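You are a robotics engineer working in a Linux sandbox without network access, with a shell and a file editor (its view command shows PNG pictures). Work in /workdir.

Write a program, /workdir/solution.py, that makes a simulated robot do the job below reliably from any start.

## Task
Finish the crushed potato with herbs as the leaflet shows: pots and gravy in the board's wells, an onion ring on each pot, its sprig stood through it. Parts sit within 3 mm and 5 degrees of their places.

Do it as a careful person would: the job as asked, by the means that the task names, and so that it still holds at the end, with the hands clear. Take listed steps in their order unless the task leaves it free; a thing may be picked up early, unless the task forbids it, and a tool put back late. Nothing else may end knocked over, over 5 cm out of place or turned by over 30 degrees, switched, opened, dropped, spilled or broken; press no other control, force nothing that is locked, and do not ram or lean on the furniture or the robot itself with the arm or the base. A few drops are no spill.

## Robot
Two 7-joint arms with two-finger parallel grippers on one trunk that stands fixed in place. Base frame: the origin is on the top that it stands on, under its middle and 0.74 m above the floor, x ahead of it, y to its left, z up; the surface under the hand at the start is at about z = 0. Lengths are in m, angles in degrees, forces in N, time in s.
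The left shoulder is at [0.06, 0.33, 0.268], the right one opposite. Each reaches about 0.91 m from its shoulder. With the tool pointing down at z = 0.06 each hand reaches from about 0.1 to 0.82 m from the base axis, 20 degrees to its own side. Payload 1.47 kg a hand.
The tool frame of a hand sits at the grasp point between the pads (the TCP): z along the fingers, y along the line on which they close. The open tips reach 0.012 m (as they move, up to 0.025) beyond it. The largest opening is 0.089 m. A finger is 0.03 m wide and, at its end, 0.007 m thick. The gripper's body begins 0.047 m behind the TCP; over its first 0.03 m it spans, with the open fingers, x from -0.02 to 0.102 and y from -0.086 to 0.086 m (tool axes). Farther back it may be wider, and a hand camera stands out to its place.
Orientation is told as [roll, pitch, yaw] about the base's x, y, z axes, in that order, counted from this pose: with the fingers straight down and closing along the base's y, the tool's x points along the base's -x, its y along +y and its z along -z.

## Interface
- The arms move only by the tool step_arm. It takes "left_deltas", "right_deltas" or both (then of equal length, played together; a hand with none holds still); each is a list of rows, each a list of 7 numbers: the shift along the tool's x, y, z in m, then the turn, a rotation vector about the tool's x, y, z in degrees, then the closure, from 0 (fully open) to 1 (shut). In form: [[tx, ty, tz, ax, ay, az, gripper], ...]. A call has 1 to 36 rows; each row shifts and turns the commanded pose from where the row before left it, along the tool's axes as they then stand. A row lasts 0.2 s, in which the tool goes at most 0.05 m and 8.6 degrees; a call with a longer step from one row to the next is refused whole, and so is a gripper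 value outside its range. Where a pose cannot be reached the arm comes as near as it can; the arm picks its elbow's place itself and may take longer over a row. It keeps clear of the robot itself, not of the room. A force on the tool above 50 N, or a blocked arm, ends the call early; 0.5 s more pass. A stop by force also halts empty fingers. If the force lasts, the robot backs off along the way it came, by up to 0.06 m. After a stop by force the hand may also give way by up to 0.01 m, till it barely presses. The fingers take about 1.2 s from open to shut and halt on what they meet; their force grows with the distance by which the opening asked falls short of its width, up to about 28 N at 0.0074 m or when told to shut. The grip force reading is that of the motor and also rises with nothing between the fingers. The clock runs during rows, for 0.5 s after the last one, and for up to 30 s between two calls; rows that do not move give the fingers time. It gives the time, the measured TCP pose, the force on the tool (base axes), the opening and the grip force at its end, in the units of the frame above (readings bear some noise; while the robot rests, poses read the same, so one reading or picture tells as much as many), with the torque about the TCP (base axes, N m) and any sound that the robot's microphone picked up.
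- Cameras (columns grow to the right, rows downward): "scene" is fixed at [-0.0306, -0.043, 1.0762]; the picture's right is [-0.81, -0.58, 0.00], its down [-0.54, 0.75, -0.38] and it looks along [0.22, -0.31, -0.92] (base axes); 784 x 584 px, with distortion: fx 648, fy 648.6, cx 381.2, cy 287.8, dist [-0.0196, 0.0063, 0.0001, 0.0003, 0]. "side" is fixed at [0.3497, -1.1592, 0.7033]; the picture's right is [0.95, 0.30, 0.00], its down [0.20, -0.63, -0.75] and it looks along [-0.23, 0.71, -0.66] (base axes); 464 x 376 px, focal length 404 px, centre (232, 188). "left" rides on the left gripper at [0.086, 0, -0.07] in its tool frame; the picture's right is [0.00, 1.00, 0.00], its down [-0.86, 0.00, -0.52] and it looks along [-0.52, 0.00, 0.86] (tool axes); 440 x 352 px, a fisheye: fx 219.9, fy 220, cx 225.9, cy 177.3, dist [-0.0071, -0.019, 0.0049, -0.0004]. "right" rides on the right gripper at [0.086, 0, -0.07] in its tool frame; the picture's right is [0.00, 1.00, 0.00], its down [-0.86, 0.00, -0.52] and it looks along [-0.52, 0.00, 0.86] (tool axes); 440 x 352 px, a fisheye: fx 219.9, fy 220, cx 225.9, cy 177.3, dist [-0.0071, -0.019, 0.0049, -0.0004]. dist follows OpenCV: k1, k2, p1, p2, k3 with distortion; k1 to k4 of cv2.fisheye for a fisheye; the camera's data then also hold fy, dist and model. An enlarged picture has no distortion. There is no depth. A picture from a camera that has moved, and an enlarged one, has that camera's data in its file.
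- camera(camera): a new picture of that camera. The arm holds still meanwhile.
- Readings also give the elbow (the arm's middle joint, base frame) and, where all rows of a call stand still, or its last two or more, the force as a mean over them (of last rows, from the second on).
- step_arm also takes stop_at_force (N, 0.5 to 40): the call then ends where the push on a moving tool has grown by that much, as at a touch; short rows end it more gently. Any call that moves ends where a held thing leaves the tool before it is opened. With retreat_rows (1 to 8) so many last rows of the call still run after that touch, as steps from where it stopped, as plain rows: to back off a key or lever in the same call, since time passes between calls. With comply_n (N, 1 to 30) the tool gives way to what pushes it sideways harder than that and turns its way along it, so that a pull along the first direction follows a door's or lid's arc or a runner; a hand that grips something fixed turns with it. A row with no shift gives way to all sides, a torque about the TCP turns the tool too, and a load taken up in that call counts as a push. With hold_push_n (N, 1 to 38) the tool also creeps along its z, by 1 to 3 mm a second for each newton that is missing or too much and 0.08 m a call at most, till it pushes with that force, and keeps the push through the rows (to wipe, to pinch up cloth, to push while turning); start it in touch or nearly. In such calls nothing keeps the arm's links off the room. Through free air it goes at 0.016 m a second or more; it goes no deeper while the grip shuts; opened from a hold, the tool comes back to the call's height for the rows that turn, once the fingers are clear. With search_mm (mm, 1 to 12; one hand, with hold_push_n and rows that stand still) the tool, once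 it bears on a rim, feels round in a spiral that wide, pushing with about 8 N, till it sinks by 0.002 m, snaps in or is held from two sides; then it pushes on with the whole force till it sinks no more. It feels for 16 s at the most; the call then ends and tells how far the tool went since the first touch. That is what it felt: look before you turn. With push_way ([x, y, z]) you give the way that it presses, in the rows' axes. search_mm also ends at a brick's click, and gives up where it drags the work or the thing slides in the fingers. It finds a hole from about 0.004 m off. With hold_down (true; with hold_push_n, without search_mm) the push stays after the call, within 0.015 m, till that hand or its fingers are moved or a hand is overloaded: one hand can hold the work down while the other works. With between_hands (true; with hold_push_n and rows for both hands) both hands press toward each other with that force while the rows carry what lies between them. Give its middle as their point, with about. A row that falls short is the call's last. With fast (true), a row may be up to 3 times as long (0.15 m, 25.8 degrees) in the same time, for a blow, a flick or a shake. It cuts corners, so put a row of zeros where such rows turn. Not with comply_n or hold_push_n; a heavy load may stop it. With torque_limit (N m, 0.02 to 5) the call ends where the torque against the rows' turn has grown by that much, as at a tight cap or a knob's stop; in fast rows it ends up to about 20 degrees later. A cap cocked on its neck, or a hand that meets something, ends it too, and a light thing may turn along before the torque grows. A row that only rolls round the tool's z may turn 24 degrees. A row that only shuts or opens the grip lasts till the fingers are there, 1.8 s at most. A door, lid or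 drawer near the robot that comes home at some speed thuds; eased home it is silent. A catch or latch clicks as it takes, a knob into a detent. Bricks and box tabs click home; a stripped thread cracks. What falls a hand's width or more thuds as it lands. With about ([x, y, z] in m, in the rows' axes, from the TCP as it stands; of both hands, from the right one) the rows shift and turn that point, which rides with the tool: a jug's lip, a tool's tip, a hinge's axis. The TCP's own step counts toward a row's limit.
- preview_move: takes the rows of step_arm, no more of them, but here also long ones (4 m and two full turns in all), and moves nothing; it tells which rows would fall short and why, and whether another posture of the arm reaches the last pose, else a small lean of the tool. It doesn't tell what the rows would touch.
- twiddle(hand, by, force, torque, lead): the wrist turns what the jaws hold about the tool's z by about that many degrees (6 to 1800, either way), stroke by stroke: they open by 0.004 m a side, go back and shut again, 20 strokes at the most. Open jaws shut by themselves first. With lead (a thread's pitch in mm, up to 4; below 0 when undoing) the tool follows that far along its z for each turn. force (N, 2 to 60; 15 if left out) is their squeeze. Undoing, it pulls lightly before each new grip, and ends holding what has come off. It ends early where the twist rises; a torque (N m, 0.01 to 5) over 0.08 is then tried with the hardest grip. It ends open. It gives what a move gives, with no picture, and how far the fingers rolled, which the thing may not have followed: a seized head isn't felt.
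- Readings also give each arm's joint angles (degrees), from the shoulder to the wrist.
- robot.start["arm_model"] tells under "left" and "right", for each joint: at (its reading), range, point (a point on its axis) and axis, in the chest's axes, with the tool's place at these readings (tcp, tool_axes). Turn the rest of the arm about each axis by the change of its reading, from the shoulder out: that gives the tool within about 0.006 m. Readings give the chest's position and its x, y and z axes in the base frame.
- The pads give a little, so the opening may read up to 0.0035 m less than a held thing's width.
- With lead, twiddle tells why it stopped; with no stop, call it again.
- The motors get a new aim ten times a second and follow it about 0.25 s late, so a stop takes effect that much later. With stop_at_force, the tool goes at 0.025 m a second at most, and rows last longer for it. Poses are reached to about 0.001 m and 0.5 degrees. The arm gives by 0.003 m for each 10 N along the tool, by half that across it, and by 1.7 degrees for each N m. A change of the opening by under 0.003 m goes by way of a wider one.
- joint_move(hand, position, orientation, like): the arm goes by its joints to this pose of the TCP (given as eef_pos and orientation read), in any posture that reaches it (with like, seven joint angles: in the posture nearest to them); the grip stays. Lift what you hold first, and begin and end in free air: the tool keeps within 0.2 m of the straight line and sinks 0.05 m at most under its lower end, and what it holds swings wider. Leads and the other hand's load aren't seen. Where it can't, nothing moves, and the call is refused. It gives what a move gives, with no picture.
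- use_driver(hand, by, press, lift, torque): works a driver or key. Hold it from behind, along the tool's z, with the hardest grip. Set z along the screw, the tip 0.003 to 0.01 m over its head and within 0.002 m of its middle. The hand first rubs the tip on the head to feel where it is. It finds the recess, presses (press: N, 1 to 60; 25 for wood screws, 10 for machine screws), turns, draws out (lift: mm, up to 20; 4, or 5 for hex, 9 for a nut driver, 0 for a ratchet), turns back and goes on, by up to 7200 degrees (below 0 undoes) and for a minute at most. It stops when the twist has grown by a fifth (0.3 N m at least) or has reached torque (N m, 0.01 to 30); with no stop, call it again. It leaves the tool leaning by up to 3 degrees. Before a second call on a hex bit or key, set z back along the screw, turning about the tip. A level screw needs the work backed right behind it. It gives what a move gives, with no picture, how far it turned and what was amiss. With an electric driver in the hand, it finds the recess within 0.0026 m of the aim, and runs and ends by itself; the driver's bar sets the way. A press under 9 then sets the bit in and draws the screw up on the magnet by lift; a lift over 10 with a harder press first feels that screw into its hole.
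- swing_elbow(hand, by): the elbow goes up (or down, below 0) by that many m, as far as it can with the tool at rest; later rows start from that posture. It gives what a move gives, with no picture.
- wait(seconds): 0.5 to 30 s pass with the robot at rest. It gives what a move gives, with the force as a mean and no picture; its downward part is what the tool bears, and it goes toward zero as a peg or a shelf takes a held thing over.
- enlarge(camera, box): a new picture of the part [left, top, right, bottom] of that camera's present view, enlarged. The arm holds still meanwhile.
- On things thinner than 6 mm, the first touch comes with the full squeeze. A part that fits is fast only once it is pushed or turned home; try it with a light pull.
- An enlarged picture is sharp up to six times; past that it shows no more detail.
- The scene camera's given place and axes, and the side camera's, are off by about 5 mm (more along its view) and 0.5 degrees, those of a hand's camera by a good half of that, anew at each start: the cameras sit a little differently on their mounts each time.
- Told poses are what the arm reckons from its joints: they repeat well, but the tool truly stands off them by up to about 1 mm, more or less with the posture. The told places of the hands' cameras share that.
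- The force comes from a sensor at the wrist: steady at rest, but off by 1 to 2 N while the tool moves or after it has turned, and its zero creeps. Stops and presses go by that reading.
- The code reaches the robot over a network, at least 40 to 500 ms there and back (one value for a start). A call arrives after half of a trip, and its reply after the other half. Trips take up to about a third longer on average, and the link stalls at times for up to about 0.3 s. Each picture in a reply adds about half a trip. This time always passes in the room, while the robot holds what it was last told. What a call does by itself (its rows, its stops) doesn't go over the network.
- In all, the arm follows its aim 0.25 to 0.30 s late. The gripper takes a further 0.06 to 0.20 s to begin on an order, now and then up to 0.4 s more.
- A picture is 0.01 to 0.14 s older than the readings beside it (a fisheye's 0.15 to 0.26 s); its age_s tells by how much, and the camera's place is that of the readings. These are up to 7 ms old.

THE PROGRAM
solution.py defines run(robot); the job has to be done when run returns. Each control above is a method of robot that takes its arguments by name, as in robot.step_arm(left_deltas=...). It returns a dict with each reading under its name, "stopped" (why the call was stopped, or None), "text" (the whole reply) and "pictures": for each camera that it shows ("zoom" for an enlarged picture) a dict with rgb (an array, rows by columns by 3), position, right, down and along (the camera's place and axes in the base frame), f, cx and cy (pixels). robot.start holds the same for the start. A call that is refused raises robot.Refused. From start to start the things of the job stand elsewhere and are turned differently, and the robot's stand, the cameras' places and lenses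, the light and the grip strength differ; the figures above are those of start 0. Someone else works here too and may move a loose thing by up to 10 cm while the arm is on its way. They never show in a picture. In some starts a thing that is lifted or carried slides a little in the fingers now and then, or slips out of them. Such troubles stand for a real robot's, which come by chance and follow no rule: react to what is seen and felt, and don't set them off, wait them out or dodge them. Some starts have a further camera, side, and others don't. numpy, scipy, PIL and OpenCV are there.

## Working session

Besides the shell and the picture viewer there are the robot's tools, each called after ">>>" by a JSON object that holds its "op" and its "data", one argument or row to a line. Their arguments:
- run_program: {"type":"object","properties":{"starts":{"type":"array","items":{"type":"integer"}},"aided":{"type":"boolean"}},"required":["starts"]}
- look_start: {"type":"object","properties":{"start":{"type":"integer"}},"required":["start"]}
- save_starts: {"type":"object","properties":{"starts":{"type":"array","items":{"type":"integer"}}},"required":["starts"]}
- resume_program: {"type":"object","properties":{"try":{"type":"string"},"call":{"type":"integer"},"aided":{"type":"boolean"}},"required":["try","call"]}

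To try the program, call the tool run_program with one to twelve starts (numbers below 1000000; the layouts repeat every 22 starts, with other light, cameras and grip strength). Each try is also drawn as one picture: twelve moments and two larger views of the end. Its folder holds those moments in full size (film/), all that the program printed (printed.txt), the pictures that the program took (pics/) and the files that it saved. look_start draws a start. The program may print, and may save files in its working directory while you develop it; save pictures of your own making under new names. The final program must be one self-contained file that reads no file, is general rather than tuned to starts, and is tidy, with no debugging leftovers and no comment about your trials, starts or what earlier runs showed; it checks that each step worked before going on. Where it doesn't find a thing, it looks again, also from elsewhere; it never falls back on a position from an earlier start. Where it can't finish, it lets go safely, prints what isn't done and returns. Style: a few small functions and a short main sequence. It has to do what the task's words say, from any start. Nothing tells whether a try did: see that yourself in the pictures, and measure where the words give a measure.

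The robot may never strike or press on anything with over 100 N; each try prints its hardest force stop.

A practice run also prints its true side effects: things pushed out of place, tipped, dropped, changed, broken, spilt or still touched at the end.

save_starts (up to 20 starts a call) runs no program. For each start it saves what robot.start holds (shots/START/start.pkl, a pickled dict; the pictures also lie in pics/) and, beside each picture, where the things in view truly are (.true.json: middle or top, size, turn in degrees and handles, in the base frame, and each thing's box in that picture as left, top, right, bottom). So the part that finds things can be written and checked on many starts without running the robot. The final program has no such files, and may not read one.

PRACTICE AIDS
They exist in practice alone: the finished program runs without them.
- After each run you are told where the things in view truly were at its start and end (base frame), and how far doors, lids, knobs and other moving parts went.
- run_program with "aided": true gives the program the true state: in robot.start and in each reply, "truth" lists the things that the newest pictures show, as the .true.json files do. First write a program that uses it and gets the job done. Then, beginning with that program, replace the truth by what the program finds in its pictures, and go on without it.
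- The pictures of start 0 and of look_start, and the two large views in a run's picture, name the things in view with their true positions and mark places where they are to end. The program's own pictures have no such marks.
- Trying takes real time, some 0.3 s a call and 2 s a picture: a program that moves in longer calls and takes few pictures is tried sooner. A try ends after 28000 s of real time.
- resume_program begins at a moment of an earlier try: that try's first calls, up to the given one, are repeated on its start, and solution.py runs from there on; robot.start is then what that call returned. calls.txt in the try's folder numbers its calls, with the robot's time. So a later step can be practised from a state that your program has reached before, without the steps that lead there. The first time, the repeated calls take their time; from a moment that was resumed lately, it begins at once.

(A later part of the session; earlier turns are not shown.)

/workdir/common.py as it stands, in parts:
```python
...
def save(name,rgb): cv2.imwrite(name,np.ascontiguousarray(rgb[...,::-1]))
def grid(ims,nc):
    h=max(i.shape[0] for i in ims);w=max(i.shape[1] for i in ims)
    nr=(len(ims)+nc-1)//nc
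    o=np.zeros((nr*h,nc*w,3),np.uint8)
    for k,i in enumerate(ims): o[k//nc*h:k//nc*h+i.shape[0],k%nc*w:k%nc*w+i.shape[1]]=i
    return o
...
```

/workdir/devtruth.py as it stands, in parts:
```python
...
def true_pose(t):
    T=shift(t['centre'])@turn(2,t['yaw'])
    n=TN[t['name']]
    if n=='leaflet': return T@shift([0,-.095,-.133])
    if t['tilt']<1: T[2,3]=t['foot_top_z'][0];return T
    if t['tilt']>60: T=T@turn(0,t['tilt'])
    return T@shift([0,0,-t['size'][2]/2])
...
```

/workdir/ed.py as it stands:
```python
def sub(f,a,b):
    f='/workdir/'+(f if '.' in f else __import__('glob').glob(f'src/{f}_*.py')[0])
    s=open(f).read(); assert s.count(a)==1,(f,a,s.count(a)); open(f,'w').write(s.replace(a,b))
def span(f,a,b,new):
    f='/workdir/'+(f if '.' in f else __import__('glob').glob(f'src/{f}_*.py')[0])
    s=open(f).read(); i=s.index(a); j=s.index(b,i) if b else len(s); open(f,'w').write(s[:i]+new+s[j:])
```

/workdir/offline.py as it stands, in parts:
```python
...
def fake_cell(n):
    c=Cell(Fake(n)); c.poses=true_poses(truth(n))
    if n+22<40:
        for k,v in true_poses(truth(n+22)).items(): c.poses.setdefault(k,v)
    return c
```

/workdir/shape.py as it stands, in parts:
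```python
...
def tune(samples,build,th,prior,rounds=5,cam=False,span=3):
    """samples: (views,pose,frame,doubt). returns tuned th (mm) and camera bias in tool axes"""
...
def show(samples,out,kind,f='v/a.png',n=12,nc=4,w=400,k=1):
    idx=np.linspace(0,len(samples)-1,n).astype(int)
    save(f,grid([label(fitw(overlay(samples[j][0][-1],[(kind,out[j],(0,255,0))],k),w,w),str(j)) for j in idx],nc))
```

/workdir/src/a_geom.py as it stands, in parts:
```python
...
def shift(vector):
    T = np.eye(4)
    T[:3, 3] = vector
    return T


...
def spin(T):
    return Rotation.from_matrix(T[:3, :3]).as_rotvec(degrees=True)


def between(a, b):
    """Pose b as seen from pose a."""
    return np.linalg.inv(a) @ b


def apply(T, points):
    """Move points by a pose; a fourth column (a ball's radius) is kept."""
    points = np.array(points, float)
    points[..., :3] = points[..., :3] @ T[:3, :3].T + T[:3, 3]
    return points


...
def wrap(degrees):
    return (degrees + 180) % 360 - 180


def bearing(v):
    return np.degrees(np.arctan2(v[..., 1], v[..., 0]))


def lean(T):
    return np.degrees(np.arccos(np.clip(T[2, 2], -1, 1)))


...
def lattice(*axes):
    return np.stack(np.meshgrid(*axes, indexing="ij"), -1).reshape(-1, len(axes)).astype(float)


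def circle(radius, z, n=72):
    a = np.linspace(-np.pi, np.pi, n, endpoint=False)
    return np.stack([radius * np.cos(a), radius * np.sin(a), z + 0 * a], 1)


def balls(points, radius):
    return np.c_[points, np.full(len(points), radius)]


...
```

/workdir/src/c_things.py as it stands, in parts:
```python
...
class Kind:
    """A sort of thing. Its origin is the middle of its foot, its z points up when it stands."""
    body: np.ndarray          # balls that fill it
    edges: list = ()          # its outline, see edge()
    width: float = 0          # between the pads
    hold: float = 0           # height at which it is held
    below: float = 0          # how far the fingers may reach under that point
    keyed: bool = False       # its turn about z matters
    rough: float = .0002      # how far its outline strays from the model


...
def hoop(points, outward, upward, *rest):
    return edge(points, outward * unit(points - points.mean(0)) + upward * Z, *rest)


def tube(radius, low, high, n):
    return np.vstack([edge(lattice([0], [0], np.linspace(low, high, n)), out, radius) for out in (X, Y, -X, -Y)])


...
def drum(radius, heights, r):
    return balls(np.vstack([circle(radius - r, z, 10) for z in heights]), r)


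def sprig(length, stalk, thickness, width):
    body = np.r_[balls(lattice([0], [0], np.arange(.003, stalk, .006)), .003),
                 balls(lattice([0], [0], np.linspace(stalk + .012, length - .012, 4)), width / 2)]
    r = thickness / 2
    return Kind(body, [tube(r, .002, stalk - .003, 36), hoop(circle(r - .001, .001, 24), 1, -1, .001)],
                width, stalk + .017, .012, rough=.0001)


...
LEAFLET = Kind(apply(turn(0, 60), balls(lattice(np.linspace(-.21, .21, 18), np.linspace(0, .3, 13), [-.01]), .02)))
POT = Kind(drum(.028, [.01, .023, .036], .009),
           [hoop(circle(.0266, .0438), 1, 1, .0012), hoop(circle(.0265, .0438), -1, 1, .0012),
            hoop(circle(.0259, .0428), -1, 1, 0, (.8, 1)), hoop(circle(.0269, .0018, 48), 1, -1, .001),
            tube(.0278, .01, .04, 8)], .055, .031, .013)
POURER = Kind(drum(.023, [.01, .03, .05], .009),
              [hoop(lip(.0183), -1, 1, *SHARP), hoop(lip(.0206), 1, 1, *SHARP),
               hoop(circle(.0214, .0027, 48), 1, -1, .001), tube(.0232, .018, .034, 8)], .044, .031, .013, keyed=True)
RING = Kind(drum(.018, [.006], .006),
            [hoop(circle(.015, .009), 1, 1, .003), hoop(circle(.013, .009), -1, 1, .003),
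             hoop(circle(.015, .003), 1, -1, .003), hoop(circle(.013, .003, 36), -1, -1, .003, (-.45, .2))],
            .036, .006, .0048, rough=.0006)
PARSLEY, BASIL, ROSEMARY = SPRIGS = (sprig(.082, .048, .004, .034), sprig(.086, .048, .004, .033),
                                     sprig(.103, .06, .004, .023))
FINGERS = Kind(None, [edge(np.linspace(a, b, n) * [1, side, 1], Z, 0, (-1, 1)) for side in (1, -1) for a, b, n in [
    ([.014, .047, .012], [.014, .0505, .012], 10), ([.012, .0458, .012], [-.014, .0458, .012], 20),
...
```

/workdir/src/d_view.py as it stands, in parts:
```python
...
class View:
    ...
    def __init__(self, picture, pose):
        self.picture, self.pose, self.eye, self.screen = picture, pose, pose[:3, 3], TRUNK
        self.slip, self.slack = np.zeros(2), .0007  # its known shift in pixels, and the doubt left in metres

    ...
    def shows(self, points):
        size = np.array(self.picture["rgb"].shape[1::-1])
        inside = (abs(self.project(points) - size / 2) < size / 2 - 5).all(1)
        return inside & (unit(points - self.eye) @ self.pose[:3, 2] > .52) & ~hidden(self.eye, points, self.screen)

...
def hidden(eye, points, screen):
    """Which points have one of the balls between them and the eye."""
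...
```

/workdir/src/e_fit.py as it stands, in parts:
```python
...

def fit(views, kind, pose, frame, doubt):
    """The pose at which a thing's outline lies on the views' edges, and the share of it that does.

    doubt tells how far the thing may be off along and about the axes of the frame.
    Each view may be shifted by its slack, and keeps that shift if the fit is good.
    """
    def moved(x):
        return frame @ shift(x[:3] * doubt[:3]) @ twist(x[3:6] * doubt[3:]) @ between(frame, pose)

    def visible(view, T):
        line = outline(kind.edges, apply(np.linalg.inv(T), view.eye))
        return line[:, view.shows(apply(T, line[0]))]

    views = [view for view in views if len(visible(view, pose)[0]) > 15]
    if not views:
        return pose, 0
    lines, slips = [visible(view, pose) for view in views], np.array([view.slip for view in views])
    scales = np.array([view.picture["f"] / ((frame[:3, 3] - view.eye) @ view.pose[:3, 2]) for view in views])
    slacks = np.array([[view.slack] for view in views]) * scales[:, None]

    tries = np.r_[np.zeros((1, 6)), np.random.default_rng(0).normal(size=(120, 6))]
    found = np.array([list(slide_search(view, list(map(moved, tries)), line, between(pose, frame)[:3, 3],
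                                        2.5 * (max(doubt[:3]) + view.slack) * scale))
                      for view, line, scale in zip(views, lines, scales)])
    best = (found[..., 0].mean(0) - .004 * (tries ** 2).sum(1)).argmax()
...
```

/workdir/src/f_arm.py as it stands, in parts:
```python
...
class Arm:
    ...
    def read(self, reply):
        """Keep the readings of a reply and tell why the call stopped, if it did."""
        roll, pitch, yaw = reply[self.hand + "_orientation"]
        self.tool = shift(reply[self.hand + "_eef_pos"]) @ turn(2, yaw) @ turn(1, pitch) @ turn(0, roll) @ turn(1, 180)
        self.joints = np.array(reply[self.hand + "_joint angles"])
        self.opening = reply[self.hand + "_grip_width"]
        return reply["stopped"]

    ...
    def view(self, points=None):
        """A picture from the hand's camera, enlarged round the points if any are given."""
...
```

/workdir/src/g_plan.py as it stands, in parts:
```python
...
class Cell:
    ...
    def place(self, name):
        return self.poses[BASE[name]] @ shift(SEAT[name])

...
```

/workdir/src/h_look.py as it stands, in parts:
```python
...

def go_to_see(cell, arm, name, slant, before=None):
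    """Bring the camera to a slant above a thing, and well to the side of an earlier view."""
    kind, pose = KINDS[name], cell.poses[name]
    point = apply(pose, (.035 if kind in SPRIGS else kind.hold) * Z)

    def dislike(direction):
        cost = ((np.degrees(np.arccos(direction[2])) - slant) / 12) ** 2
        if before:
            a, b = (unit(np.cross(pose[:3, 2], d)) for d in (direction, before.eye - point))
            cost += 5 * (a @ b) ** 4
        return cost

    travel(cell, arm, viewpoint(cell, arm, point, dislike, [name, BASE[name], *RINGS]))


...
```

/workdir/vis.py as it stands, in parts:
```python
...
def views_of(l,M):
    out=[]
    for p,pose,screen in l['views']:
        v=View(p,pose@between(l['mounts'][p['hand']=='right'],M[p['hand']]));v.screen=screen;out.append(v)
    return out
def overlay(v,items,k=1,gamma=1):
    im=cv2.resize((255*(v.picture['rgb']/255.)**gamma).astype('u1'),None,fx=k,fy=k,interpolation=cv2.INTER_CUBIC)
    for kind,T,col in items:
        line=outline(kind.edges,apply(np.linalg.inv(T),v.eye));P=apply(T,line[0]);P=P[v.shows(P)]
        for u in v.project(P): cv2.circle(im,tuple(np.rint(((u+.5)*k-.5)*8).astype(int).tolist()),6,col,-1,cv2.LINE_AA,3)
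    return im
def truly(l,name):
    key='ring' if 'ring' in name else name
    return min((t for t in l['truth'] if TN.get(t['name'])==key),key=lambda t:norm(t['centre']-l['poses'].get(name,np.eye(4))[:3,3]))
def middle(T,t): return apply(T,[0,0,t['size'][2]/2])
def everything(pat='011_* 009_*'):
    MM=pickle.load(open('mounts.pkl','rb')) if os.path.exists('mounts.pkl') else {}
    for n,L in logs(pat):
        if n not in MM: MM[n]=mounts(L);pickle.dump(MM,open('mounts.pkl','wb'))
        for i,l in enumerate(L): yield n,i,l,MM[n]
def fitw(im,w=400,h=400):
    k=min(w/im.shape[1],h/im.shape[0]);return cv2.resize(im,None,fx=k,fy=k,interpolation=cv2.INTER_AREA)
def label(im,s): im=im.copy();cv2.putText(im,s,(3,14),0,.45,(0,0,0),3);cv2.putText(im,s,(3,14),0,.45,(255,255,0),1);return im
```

View /workdir/v/a.png

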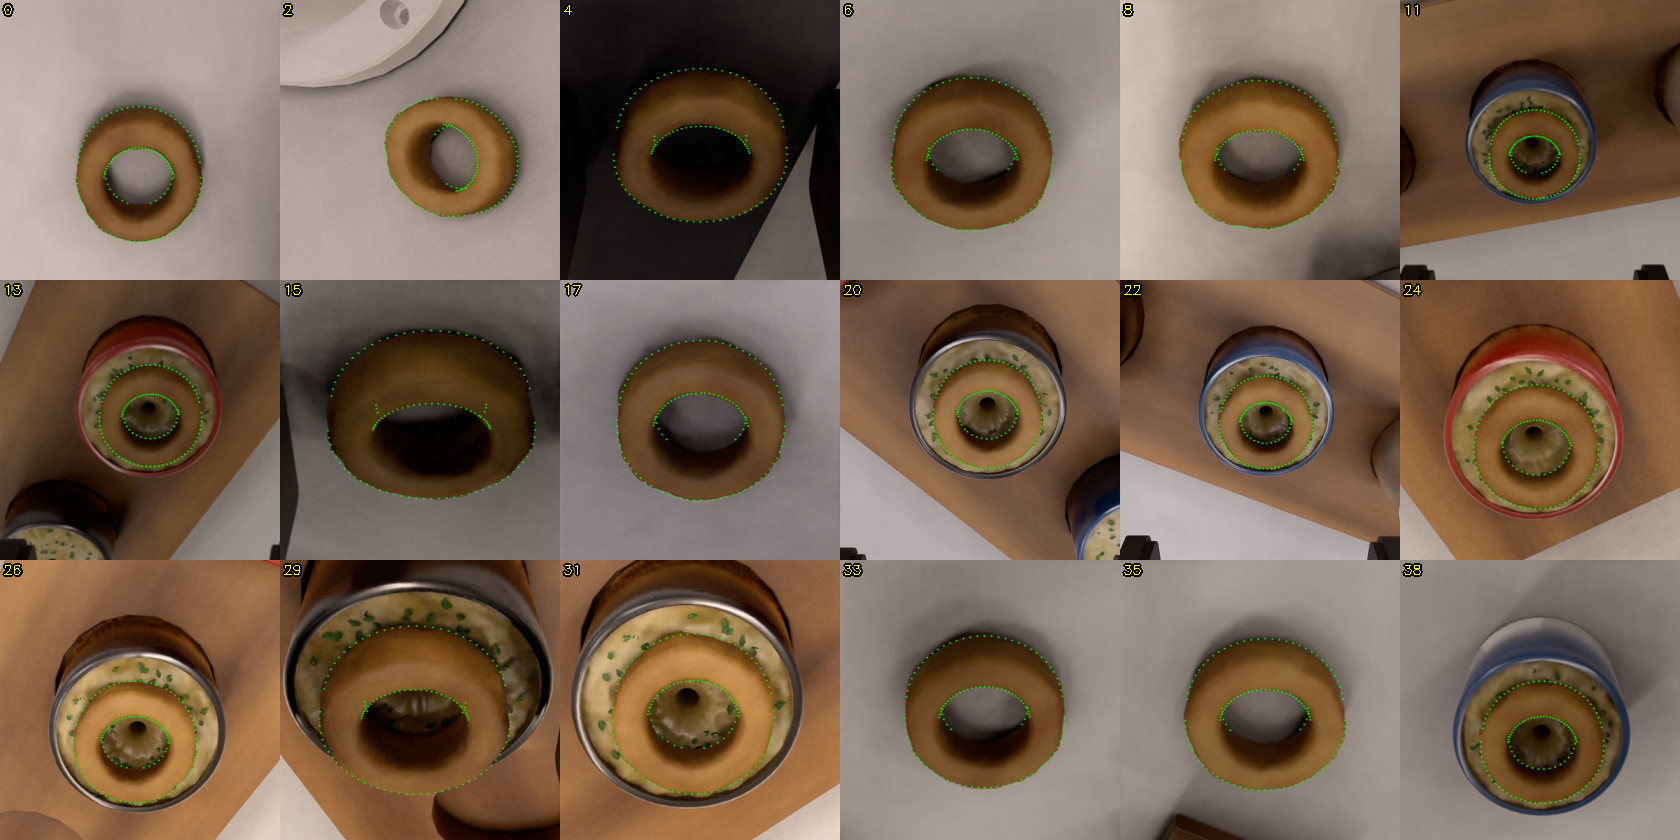

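```bash
cd /workdir && python - <<'E'
from ed import *
span('c','POT = Kind','POURER = Kind','''POT = Kind(drum(.028, [.01, .023, .036], .009),
           [hoop(circle(.0266, .0443), 1, 1, .0012), hoop(circle(.0265, .0443), -1, 1, .0012),
            hoop(circle(.0259, .0435, 48), -1, 1, 0, (.8, 1)), hoop(circle(.0269, .0024, 48), 1, -1, .001),
            tube(.0278, .01, .04, 8)], .055, .031, .013)
''')
span('c','RING = Kind','PARSLEY,','''RING = Kind(drum(.018, [.006], .006),
            [hoop(circle(.0154, .009), 1, 1, .0032), hoop(circle(.0137, .0092), -1, 1, .0032),
             hoop(circle(.0154, .0028), 1, -1, .0032), hoop(circle(.0135, .0032, 36), -1, -1, .0032, (-.7, -.3))],
            .036, .006, .0048, rough=.0004)
''')
sub('e','def fit(views, kind, pose, frame, doubt):','def fit(views, kind, pose, frame, doubt, floor=-1):')
sub('e','''along and about the axes of the frame.
''','''along and about the axes of the frame; nothing shows below the floor.
''')
sub('e','''        return line[:, view.shows(apply(T, line[0]))]
''','''        points = apply(T, line[0])
        return line[:, view.shows(points) & (points[:, 2] > floor)]
''')
E
cat > t.py <<'E'
exec(open('shape.py').read())
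ims=[]
for n,i,l,M in everything():
    if l['tag'] in('inspect',) and KINDS[l['names'][0]] in SPRIGS:
        name=l['names'][0];kind=KINDS[name];t=truly(l,name);T=true_pose(t);vs=views_of(l,M)
        up=t['tilt']<30
        T,q=fit(vs,kind,T,T@shift(.03*Z),np.array([.002,.002,.0003 if up else .003,4,4,1e-3]),.029 if up else -1)
        print(n,i,name,round(q,2),t['tilt'],round(lean(T),1),(1e3*(middle(T,t)-t['centre'])@T[:3,:3]).round(1),t['size'],t['foot_top_z'],T[2,3].round(4))
        ims.append(label(fitw(overlay(vs[0],[(kind,T,(255,0,0))]),300,300),f"{n[4:]} {i}"))
print(len(ims))
save('v/a.png',grid(ims[:24],6))
E
OMP_NUM_THREADS=1 python t.py
```

```text
011_start10 40 basil 0.76 90 90.0 [-0.5 -1.6 -0. ] [0.033, 0.032, 0.086] [0.0, 0.032] 0.0145
011_start10 44 basil 0.07 119 119.3 [-2.2  0.5  0.5] [0.033, 0.032, 0.086] [-0.012, 0.066] 0.0483
011_start10 46 parsley 0.72 90 89.6 [-0.1 -0.3 -0.1] [0.035, 0.033, 0.082] [0.0, 0.033] 0.0164
011_start10 51 rosemary 0.39 1 0.3 [ 0.3 -1.5 -0. ] [0.023, 0.022, 0.103] [0.006, 0.109] 0.0065
011_start13 36 basil 0.52 90 90.0 [-0.4 -0.3  1. ] [0.033, 0.032, 0.086] [0.0, 0.032] 0.0157
011_start13 41 basil 0.22 5 5.0 [0.2 0.6 0.1] [0.033, 0.032, 0.086] [0.037, 0.125] 0.0382
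011_start13 46 rosemary 0.44 1 1.7 [-0.   0.7  0. ] [0.023, 0.022, 0.103] [0.006, 0.109] 0.0065
011_start13 51 parsley 0.54 90 89.9 [ 0.3 -1.8  0.9] [0.035, 0.033, 0.082] [0.0, 0.033] 0.0152
011_start13 55 parsley 0.29 120 117.8 [-1.5 -2.1  3.4] [0.035, 0.033, 0.082] [-0.008, 0.062] 0.0428
011_start13 59 parsley 0.26 120 119.8 [-2.5 -3.7  1.2] [0.035, 0.033, 0.082] [-0.008, 0.062] 0.0438
011_start7 42 parsley 0.49 90 88.9 [ 1.1 -1.  -1.3] [0.035, 0.033, 0.082] [0.0, 0.033] 0.0152
011_start7 47 rosemary 0.43 1 1.3 [ 0.6 -1.1 -0. ] [0.023, 0.022, 0.103] [0.006, 0.109] 0.0065
011_start7 52 basil 0.53 90 89.8 [ 0.  -0.3 -1.4] [0.033, 0.032, 0.086] [0.0, 0.032] 0.0155
011_start9 36 parsley 0.54 90 89.9 [ 0.3 -3.2  0.1] [0.035, 0.033, 0.082] [0.0, 0.033] 0.0138
011_start9 40 parsley 0.51 120 120.4 [ 0.3 -1.3  1.1] [0.035, 0.033, 0.082] [-0.014, 0.068] 0.046
011_start9 47 parsley 0.74 120 120.2 [ 1.6 -0.4  2.8] [0.035, 0.033, 0.082] [-0.014, 0.068] 0.0456
011_start9 51 rosemary 0.48 1 0.1 [ 0.3 -0.  -0. ] [0.023, 0.022, 0.103] [0.006, 0.109] 0.0065
011_start9 56 basil 0.89 90 90.2 [ 0.4 -0.   0.9] [0.033, 0.032, 0.086] [0.0, 0.032] 0.0161
011_start9 60 basil 0.96 90 89.6 [-1.2  0.1  0.1] [0.033, 0.032, 0.086] [-0.005, 0.036] 0.0157
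011_start9 63 basil 0.82 90 90.2 [-0.4 -0.5 -1.8] [0.033, 0.032, 0.086] [-0.005, 0.036] 0.0157
009_start2 42 parsley 0.57 90 89.2 [-0.6  0.4  1.4] [0.035, 0.033, 0.082] [0.0, 0.033] 0.0168
009_start2 47 basil 0.55 90 90.1 [ 0.1 -1.2 -0.3] [0.033, 0.032, 0.086] [0.0, 0.032] 0.0149
009_start2 52 rosemary 0.47 1 2.0 [ 0.5 -0.7 -0. ] [0.023, 0.022, 0.103] [0.006, 0.109] 0.0065
009_start2 55 rosemary 0.71 90 90.7 [ 1.7 -3.4 -2.5] [0.023, 0.022, 0.103] [-0.003, 0.025] 0.0083
009_start5 51 parsley 0.54 90 90.0 [ 0.7 -0.7  0.2] [0.035, 0.033, 0.082] [0.0, 0.033] 0.0163
009_start5 54 basil 0.99 90 89.8 [-1.  -0.7  0.1] [0.033, 0.032, 0.086] [0.006, 0.038] 0.0212
009_start5 57 basil 0.26 90 88.3 [ 0.7 -0.4  1.1] [0.033, 0.032, 0.086] [0.0, 0.032] 0.0144
009_start5 60 basil 0.32 90 91.9 [2.2 3.7 2.5] [0.033, 0.032, 0.086] [0.0, 0.032] 0.021
009_start5 63 basil 0.29 90 96.8 [ 0.1 -0.1  1.9] [0.033, 0.032, 0.086] [0.0, 0.032] 0.0208
009_start5 66 rosemary 0.49 1 0.8 [ 0.9 -0.4  0. ] [0.023, 0.022, 0.103] [0.006, 0.109] 0.0065
30
```

View /workdir/v/a.png

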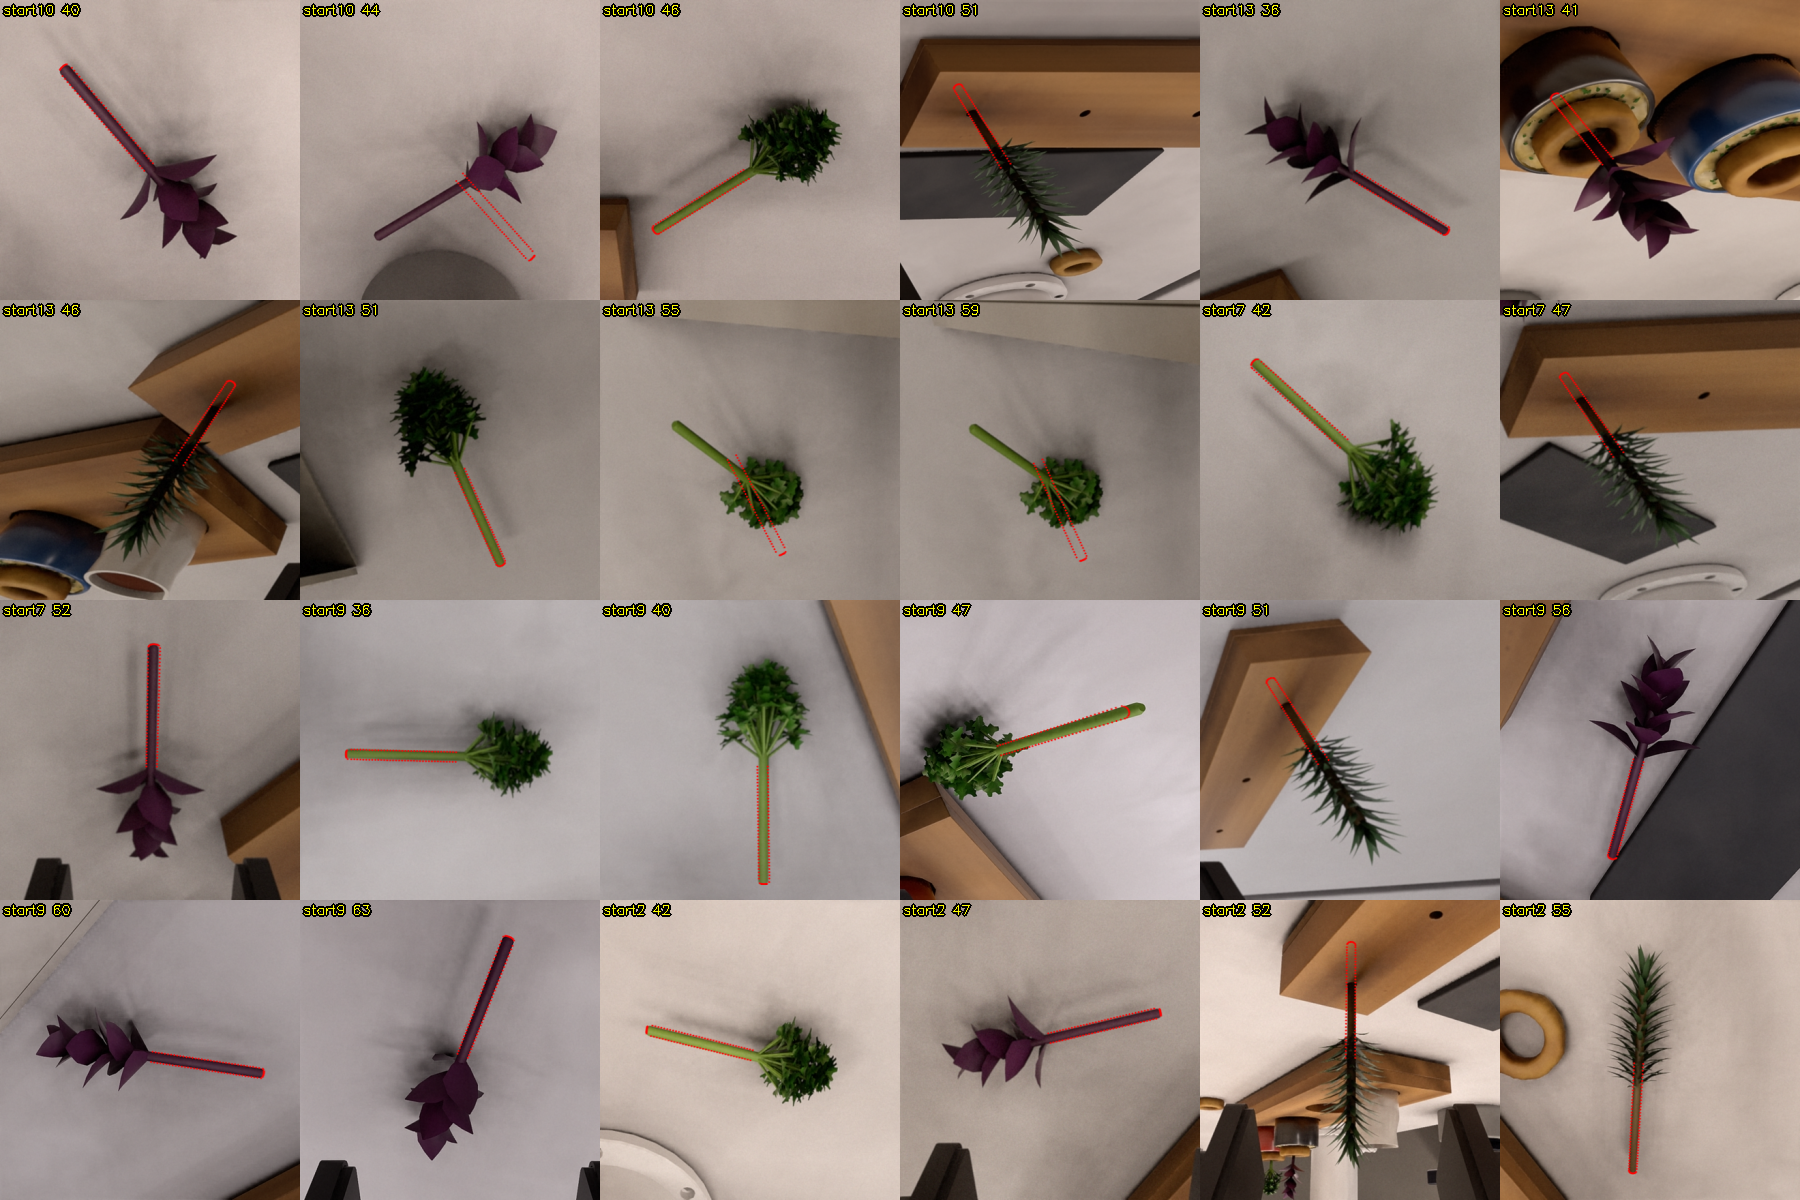

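```bash
cd /workdir && cat > t.py <<'E'
exec(open('shape.py').read())
SEEN=.3
for name in ('parsley','basil','rosemary'):
    S=[];kind=KINDS[name]
    for n,i,l,M in everything():
        if l['tag'] in('inspect','recheck') and l['names'][0]==name:
            t=truly(l,name);T=true_pose(t)
            if t['tilt']==90 and norm(T[:3,3]-l['poses'][name][:3,3])<.01: S.append((views_of(l,M),T,T@shift(.03*Z),np.array([.001,.001,.001,2,2,1e-3])))
        if l['tag']=='hand' and l['names'][0]==name and len(l['views'])>2:
            t=truly(l,name);T=true_pose(t);S.append((views_of(l,M)[2:],T,T@shift(.04*Z),np.array([.001,.001,.001,3,3,1e-3])))
    def build(p): return replace(kind,edges=[tube(p[k],.002+.011*k,.012+.011*k,9) for k in range(4)]+[hoop(circle(p[0]-.0005,p[4],24),1,-1,.0005)])
    th,out,kind=tune(S,build,[1.7]*4+[.5],1,rounds=3)
    if name=='rosemary': show(S,out,kind,n=6,nc=3,w=500,k=2)
E
OMP_NUM_THREADS=1 python t.py
```

```text
[0.08 0.17 0.78] [1.7  1.72 1.73 1.73 1.06] [-0. -0. -0.] hit [0.87 0.9  0.88 0.81 0.89]
[0.08 0.18 0.77] [1.71 1.72 1.73 1.73 1.13] [-0.  0. -0.] hit [0.86 0.9  0.87 0.82 0.88]
[0.09 0.18 0.77] [1.71 1.72 1.73 1.73 1.14] [-0.  0. -0.] hit [0.86 0.9  0.86 0.82 0.88]
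[0.   0.3  0.89] [1.74 1.76 1.76 1.77 0.33] [-0. -0. -0.] hit [0.77 0.84 0.81 0.82 0.78]
[0.   0.3  0.96] [1.76 1.77 1.77 1.79 0.26] [-0. -0. -0.] hit [0.82 0.84 0.82 0.83 0.78]
[0.   0.27 0.95] [1.76 1.77 1.77 1.79 0.26] [-0. -0. -0.] hit [0.83 0.85 0.83 0.84 0.78]
[0.29 0.57 0.85] [1.62 1.62 1.65 1.67 0.39] [ 0. -0. -0.] hit [0.93 0.91 0.87 0.66 0.92]
[0.33 0.56 0.89] [1.6  1.61 1.63 1.67 0.3 ] [ 0. -0.  0.] hit [0.92 0.88 0.82 0.64 0.89]
[0.35 0.53 0.88] [1.59 1.6  1.61 1.67 0.28] [ 0. -0.  0.] hit [0.91 0.88 0.83 0.64 0.9 ]
```

View /workdir/v/a.png

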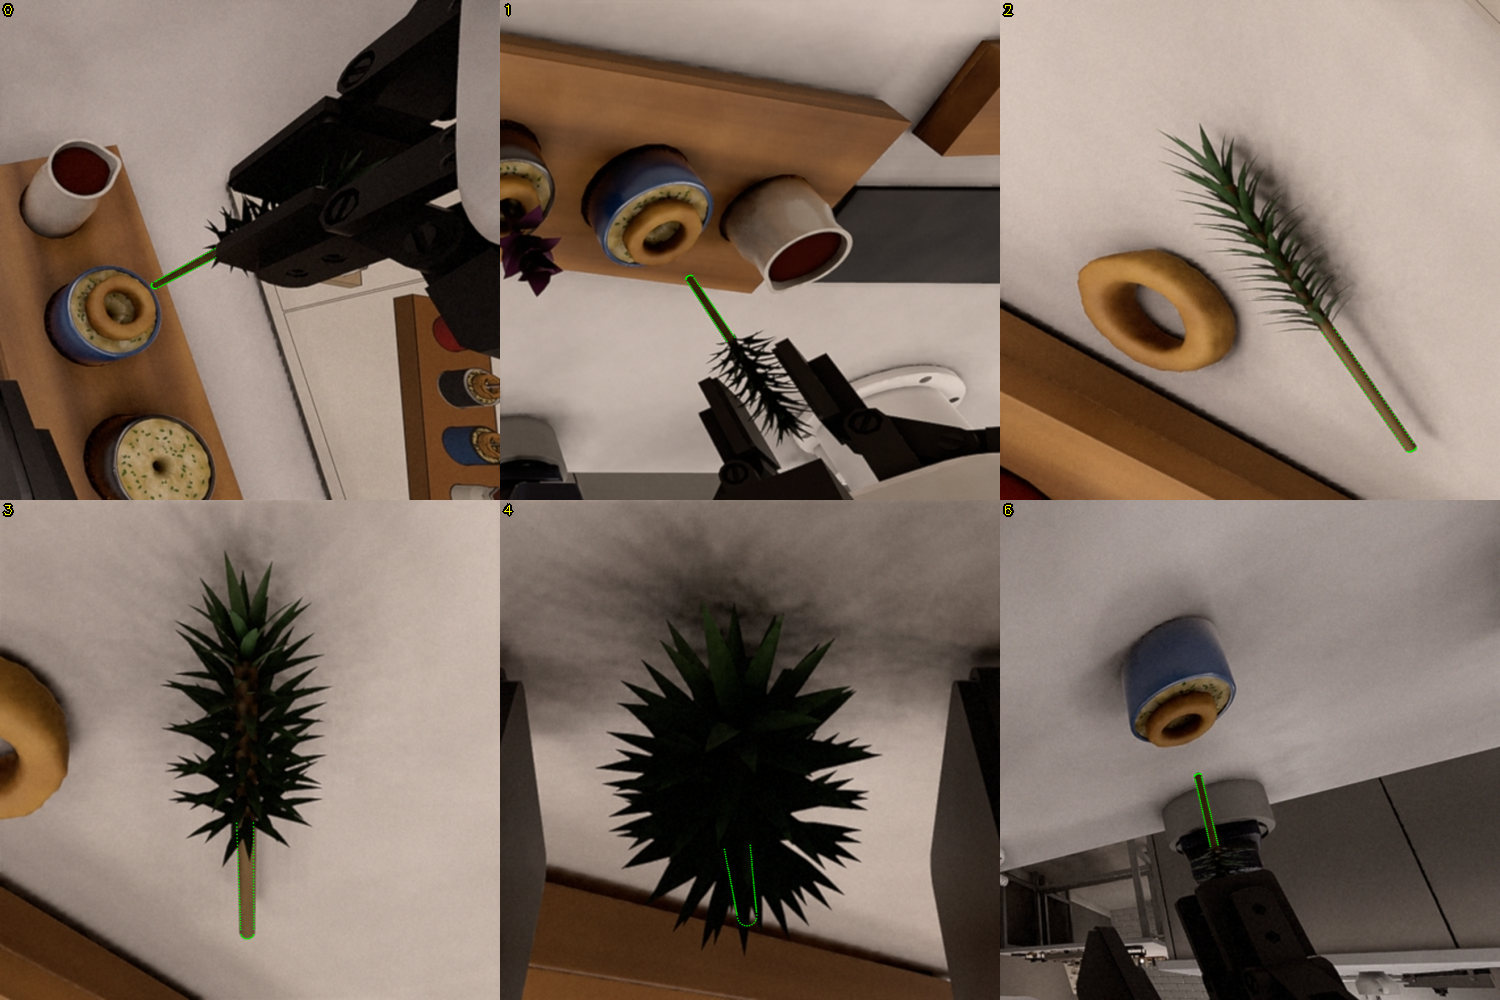

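```bash
cd /workdir && cat p1.txt | grep -v '^  ' | tail -15; python - <<'E'
from ed import *
span('c','def sprig(','SHARP =','''def sprig(length, stalk, r, width):
    body = np.r_[balls(lattice([0], [0], np.arange(.003, stalk, .006)), .003),
                 balls(lattice([0], [0], np.linspace(stalk + .012, length - .012, 4)), width / 2)]
    return Kind(body, [tube(r, .002, .044, 40), hoop(circle(r - .0005, .0005, 24), 1, -1, .0005)],
                width, stalk + .017, .012, .024, rough=.0001)


''')
span('c','PARSLEY, BASIL','FINGERS =','''PARSLEY, BASIL, ROSEMARY = SPRIGS = (sprig(.082, .048, .00173, .034), sprig(.086, .048, .00177, .033),
                                     sprig(.103, .06, .0016, .023))
''')
sub('c','''    keyed: bool = False ''','''    sunk: float = 0           # how deep it stands in a hole
    keyed: bool = False ''')
sub('c','.055, .031, .013)','.055, .031, .013, .012)')
sub('c','.044, .031, .013, keyed=True)','.044, .031, .013, .012, True)')
sub('d','''        self.picture, self.pose, self.eye, self.screen = picture, pose, pose[:3, 3], TRUNK
''','''        self.picture, self.pose, self.eye, self.screen = picture, pose, pose[:3, 3], np.zeros((0, 4))
''')
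sub('e','def fit(views, kind, pose, frame, doubt, floor=-1):','def fit(views, kind, pose, frame, doubt, screen=np.zeros((0, 4)), floor=-1):')
sub('e','''along and about the axes of the frame; nothing shows below the floor.
''','''along and about the axes of the frame.
    Nothing shows behind the screen or below the floor; the share is NaN if that leaves nothing to see.
''')
sub('e','view.shows(points) & (points[:, 2] > floor)]','view.shows(points) & (points[:, 2] > floor) & ~hidden(view.eye, points, screen)]')
sub('e','        return pose, 0\n','        return pose, np.nan\n')
sub('h','def go_to_see(','''def measure(cell, name, views, doubt, frame=None, held=False):
    """Correct a thing's pose from these views if it is seen; tell what share of its outline is."""
    kind, pose = KINDS[name], cell.poses[name]
    screen = [apply(T, KINDS[n].body) for n, T in cell.poses.items() if n not in (name, "leaflet")]
    screen.append(apply(pose, kind.body[-4:]) if kind in SPRIGS else TRUNK)
    in_hole = not held and lean(pose) < 35 and pose[2, 3] > .003
    pose, share = fit(views, kind, pose, pose @ shift(kind.hold / 2 * Z) if frame is None else frame,
                      np.array(doubt), np.vstack(screen), pose[2, 3] + kind.sunk if in_hole else -1)
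    if share > SEEN:
        cell.poses[name] = pose
    return share


def go_to_see(''')
E
cat > t.py <<'E'
exec(open('shape.py').read())
c=fake_cell(0);ims=[]
for n,i,l,M in everything('011_*'):
    if l['tag']!='hand': continue
    name,base=l['names'];kind=KINDS[name];c.poses=dict(l['poses']);vs=views_of(l,M);t=truly(l,name);tb=truly(l,base);tool=l['tools'][l['hand']=='right'];old=c.poses[name]
    for v in vs[:2]: v.slack=.0002
    qb=measure(c,base,vs[1:2],[.002,.002,.0003,.1,.1,.3],c.place(name))
    if len(vs)>2: measure(c,base,vs[2:],[.0002,.0002,.0002,.1,.1,.1],c.place(name))
    F=shift(apply(old,kind.hold*Z)-tool[:3,3])@tool
    q=measure(c,name,vs[:1]+vs[2:],[.002,.0005,.002,1,3,2],F,True)
    D=between(F,c.poses[name]@between(old,F))
    print(n[9:],i,name,len(vs),round(qb,2),round(q,2),'slid',(1e3*D[:3,3]).round(1),spin(D).round(1),'err',(1e3*(middle(c.poses[name],t)-t['centre']-middle(c.poses[base],tb)+tb['centre'])).round(1),t['tilt'],lean(c.poses[name]).round(1),*([wrap(bearing(c.poses[name][:,0])-t['yaw']).round(1)]*kind.keyed))
    if not q>.65: ims.append(label(fitw(overlay(vs[0],[(kind,c.poses[name],(0,255,0))]),300,300),f"{n[4:]} {i}"))
    if not qb>.65: ims.append(label(fitw(overlay(vs[1],[(KINDS[base],c.poses[base],(0,255,0))]),300,300),f"{n[4:]} {i}"))
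save('v/a.png',grid(ims[:18],6))
E
OMP_NUM_THREADS=1 python t.py | sed 's/  */ /g'
```

```text
10 ['second ring 6.0 True'] [130] 54
1 ['parsley 5.1 True'] [139] 41
12 ['FAIL basil no clear way for the right arm', 'parsley 9.9 False'] [119] 85
14 ['FAIL parsley no clear way for the right arm'] [132] 75
16 ['FAIL parsley no clear way for the right arm'] [116] 69
17 [] [148] 70
21 [] [158] 80
13 ['parsley 12.2 False'] [177] 81
9 ['basil 5.2 True'] [125] 73
7 [] [143] 66
4 ['parsley 7.0 False'] [149] 101
0 ['parsley 5.2 True'] [141] 69
2 ['parsley 5.0 True'] [145] 69
10 4 red pot 2 0.55 0.73 slid [1.2 0.4 1.2] [-0.1 0.4 -0.4] err [-1.1 0.1 -0.1] 0 0.2
10 9 black pot 2 0.54 0.59 slid [-0.2 0.1 1.8] [-0.1 -0. 0. ] err [ 0.4 -0.2 1. ] 0 0.2
10 17 blue pot 2 0.61 0.68 slid [0.8 0. 1. ] [-0.3 0.3 -0.1] err [0.1 0.5 0.6] 0 0.3
10 22 gravy 2 0.88 0.93 slid [-0.7 -0.2 1.4] [0.1 2.1 0.1] err [ 1.6 1.3 -1.1] 0 2.1 -0.1
10 27 first ring 2 0.86 0.94 slid [-1.4 0.1 1.8] [-0.2 -0.7 0.3] err [-0.8 1.8 -1.5] 0 0.8
10 36 third ring 2 0.92 0.93 slid [-0.2 0.2 0.4] [-0.1 -0.6 -0. ] err [ 0.4 -0.1 -1.1] 1 1.0
10 49 parsley 4 0.73 0.81 slid [-0.4 -0.1 0. ] [ 0. -0.1 0.3] err [-1. -0.3 0.6] 1 0.3
10 54 rosemary 4 0.97 0.87 slid [ 1.4 0.1 -0.5] [-0.7 -1.4 -0. ] err [ 0. 0.2 -0. ] 2 1.8
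13 4 red pot 2 0.55 0.71 slid [ 0.5 -0.3 0.5] [ 0. 0.8 -0.1] err [-1.3 0.2 0.2] 0 0.7
13 9 black pot 2 0.53 0.73 slid [ 0.9 -0.3 0.4] [-0.2 0.3 1.6] err [ 0.6 -0.3 -0.1] 0 0.3
13 14 blue pot 2 0.55 0.7 slid [ 0.6 -0.6 -0.1] [ 0. 0.7 -0.4] err [-1.2 -1.7 0.2] 0 0.8
13 19 gravy 2 0.73 0.86 slid [0.8 0.2 1.6] [ 0.1 -0.2 0.4] err [-0.5 -0.7 -0.2] 0 0.4 -0.5
13 24 first ring 2 0.88 0.86 slid [-1.1 0. 1.9] [-0.4 -0.7 0.3] err [-1. 1.1 -2.2] 1 1.1
13 29 second ring 2 0.85 0.93 slid [-0.5 -0.2 1.9] [ 0. -0.2 0. ] err [-0.6 0.9 -1.1] 0 0.1
13 34 third ring 2 0.82 0.92 slid [-1. 0.3 2. ] [ 0.1 -0.6 -0.3] err [-2.2 -2. -1.5] 1 0.8
13 39 basil 4 0.62 0.74 slid [ 0.4 0.6 -2.4] [-0.2 1. -1.3] err [-1.1 -0.3 0.6] 1 1.8
13 44 basil 4 0.86 0.72 slid [ 1.3 -0.4 -0.7] [-1.8 -3. -0.2] err [-1.2 0.7 -0.2] 4 3.5
13 49 rosemary 4 0.95 0.95 slid [0.9 0.1 1.4] [ 0.9 0.4 -0. ] err [-0.9 -0. 0.6] 1 1.0
7 8 red pot 2 0.55 0.54 slid [-0.6 -0. 1. ] [ 0.3 -0.1 -0.7] err [-0.4 0.8 -0.1] 0 0.7
7 13 black pot 2 0.52 0.66 slid [-0.2 0.2 1.6] [-0. 0.8 0. ] err [-0.1 -0.2 -0.4] 0 0.6
7 18 blue pot 2 0.45 0.7 slid [-0.7 0.3 0.4] [ 0.1 0.4 -0.3] err [-0. 0.2 -1.1] 0 0.5
7 23 gravy 2 0.52 0.85 slid [ 0.2 -0.2 -0.3] [0.1 0.3 0.3] err [-0.6 0.8 -1. ] 0 0.1 -0.2
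7 28 first ring 2 0.81 0.78 slid [-0.8 0. -0.1] [0.1 0.2 0. ] err [ 0.5 0.3 -0.7] 0 0.2
7 35 second ring 2 0.84 0.86 slid [-0.9 0.2 1.5] [-0. -0.8 0. ] err [-1. -0.2 -1.1] 0 1.2
7 40 third ring 2 0.86 0.3 slid [-0. 0. 0.] [ 0. -0. 0.] err [ 0.1 -0.6 -0.2] 17 0.4
7 45 parsley 4 0.6 0.67 slid [-0.5 0. -1.7] [ 0. -0.2 -0.1] err [0.2 0.6 0.4] 1 0.2
7 50 rosemary 2 0.94 0.85 slid [ 0.1 -0.1 -0.2] [-0.1 -0.3 0. ] err [-0.3 0.1 2.2] 1 0.4
7 55 basil 4 0.74 0.69 slid [-0. 0.2 1.8] [-0. 0.5 0. ] err [-0.6 0.1 0.5] 0 0.9
9 4 red pot 2 0.69 0.71 slid [-0.5 -0.3 0.2] [0.1 0.4 0.5] err [ 0.8 -1.3 0.8] 0 0.6
9 9 black pot 2 0.59 0.7 slid [ 0.1 -0.1 -0. ] [ 0.2 0.5 -0.4] err [-1.7 0.2 1.6] 0 0.7
9 14 blue pot 2 0.59 0.68 slid [ 0.8 -0.1 0. ] [0.4 0.9 0.4] err [-1. -0.8 1.1] 0 0.9
9 19 gravy 2 0.87 0.87 slid [ 1. 0.1 -0.4] [ 0.1 0.4 -0.3] err [-0.3 0.6 1.2] 0 0.6 0.2
9 24 first ring 2 0.82 0.92 slid [-1.4 -0.1 0.1] [-0. -0.3 0. ] err [ 0.3 -1.1 -0.7] 0 0.5
9 29 second ring 2 0.9 0.94 slid [-0.8 0.3 0.3] [ 0.1 -1.1 -0. ] err [-1.2 0.5 -1.2] 0 0.9
9 34 third ring 2 0.9 0.95 slid [ 0. -0.2 -0.3] [ 0. -0.1 0. ] err [-0.4 0.6 -0.2] 0 0.4
9 43 parsley 4 0.61 0.13 slid [-0. -0. 0.] [-0. -0. -0.] err [ 2.5 -2.2 0. ] 32 0.4
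9 44 parsley 4 0.59 0.1 slid [0. 0. 0.] [0. 0. 0.] err [ 3. -1.9 -1.2] 34 0.2
9 45 parsley 4 0.56 0.16 slid [-0. 0. 0.] [-0. -0. 0.] err [ 2.7 -0.7 -1.3] 39 0.3
9 54 rosemary 2 0.88 0.99 slid [-0.5 -0.1 -0. ] [ 0.4 -0.9 -0.3] err [ 0.1 -0. 1.2] 1 0.8
9 66 basil 4 0.74 0.76 slid [ 2.1 0.3 -3.1] [-0. 2. 0.1] err [0.4 0. 1.3] 3 2.1
```

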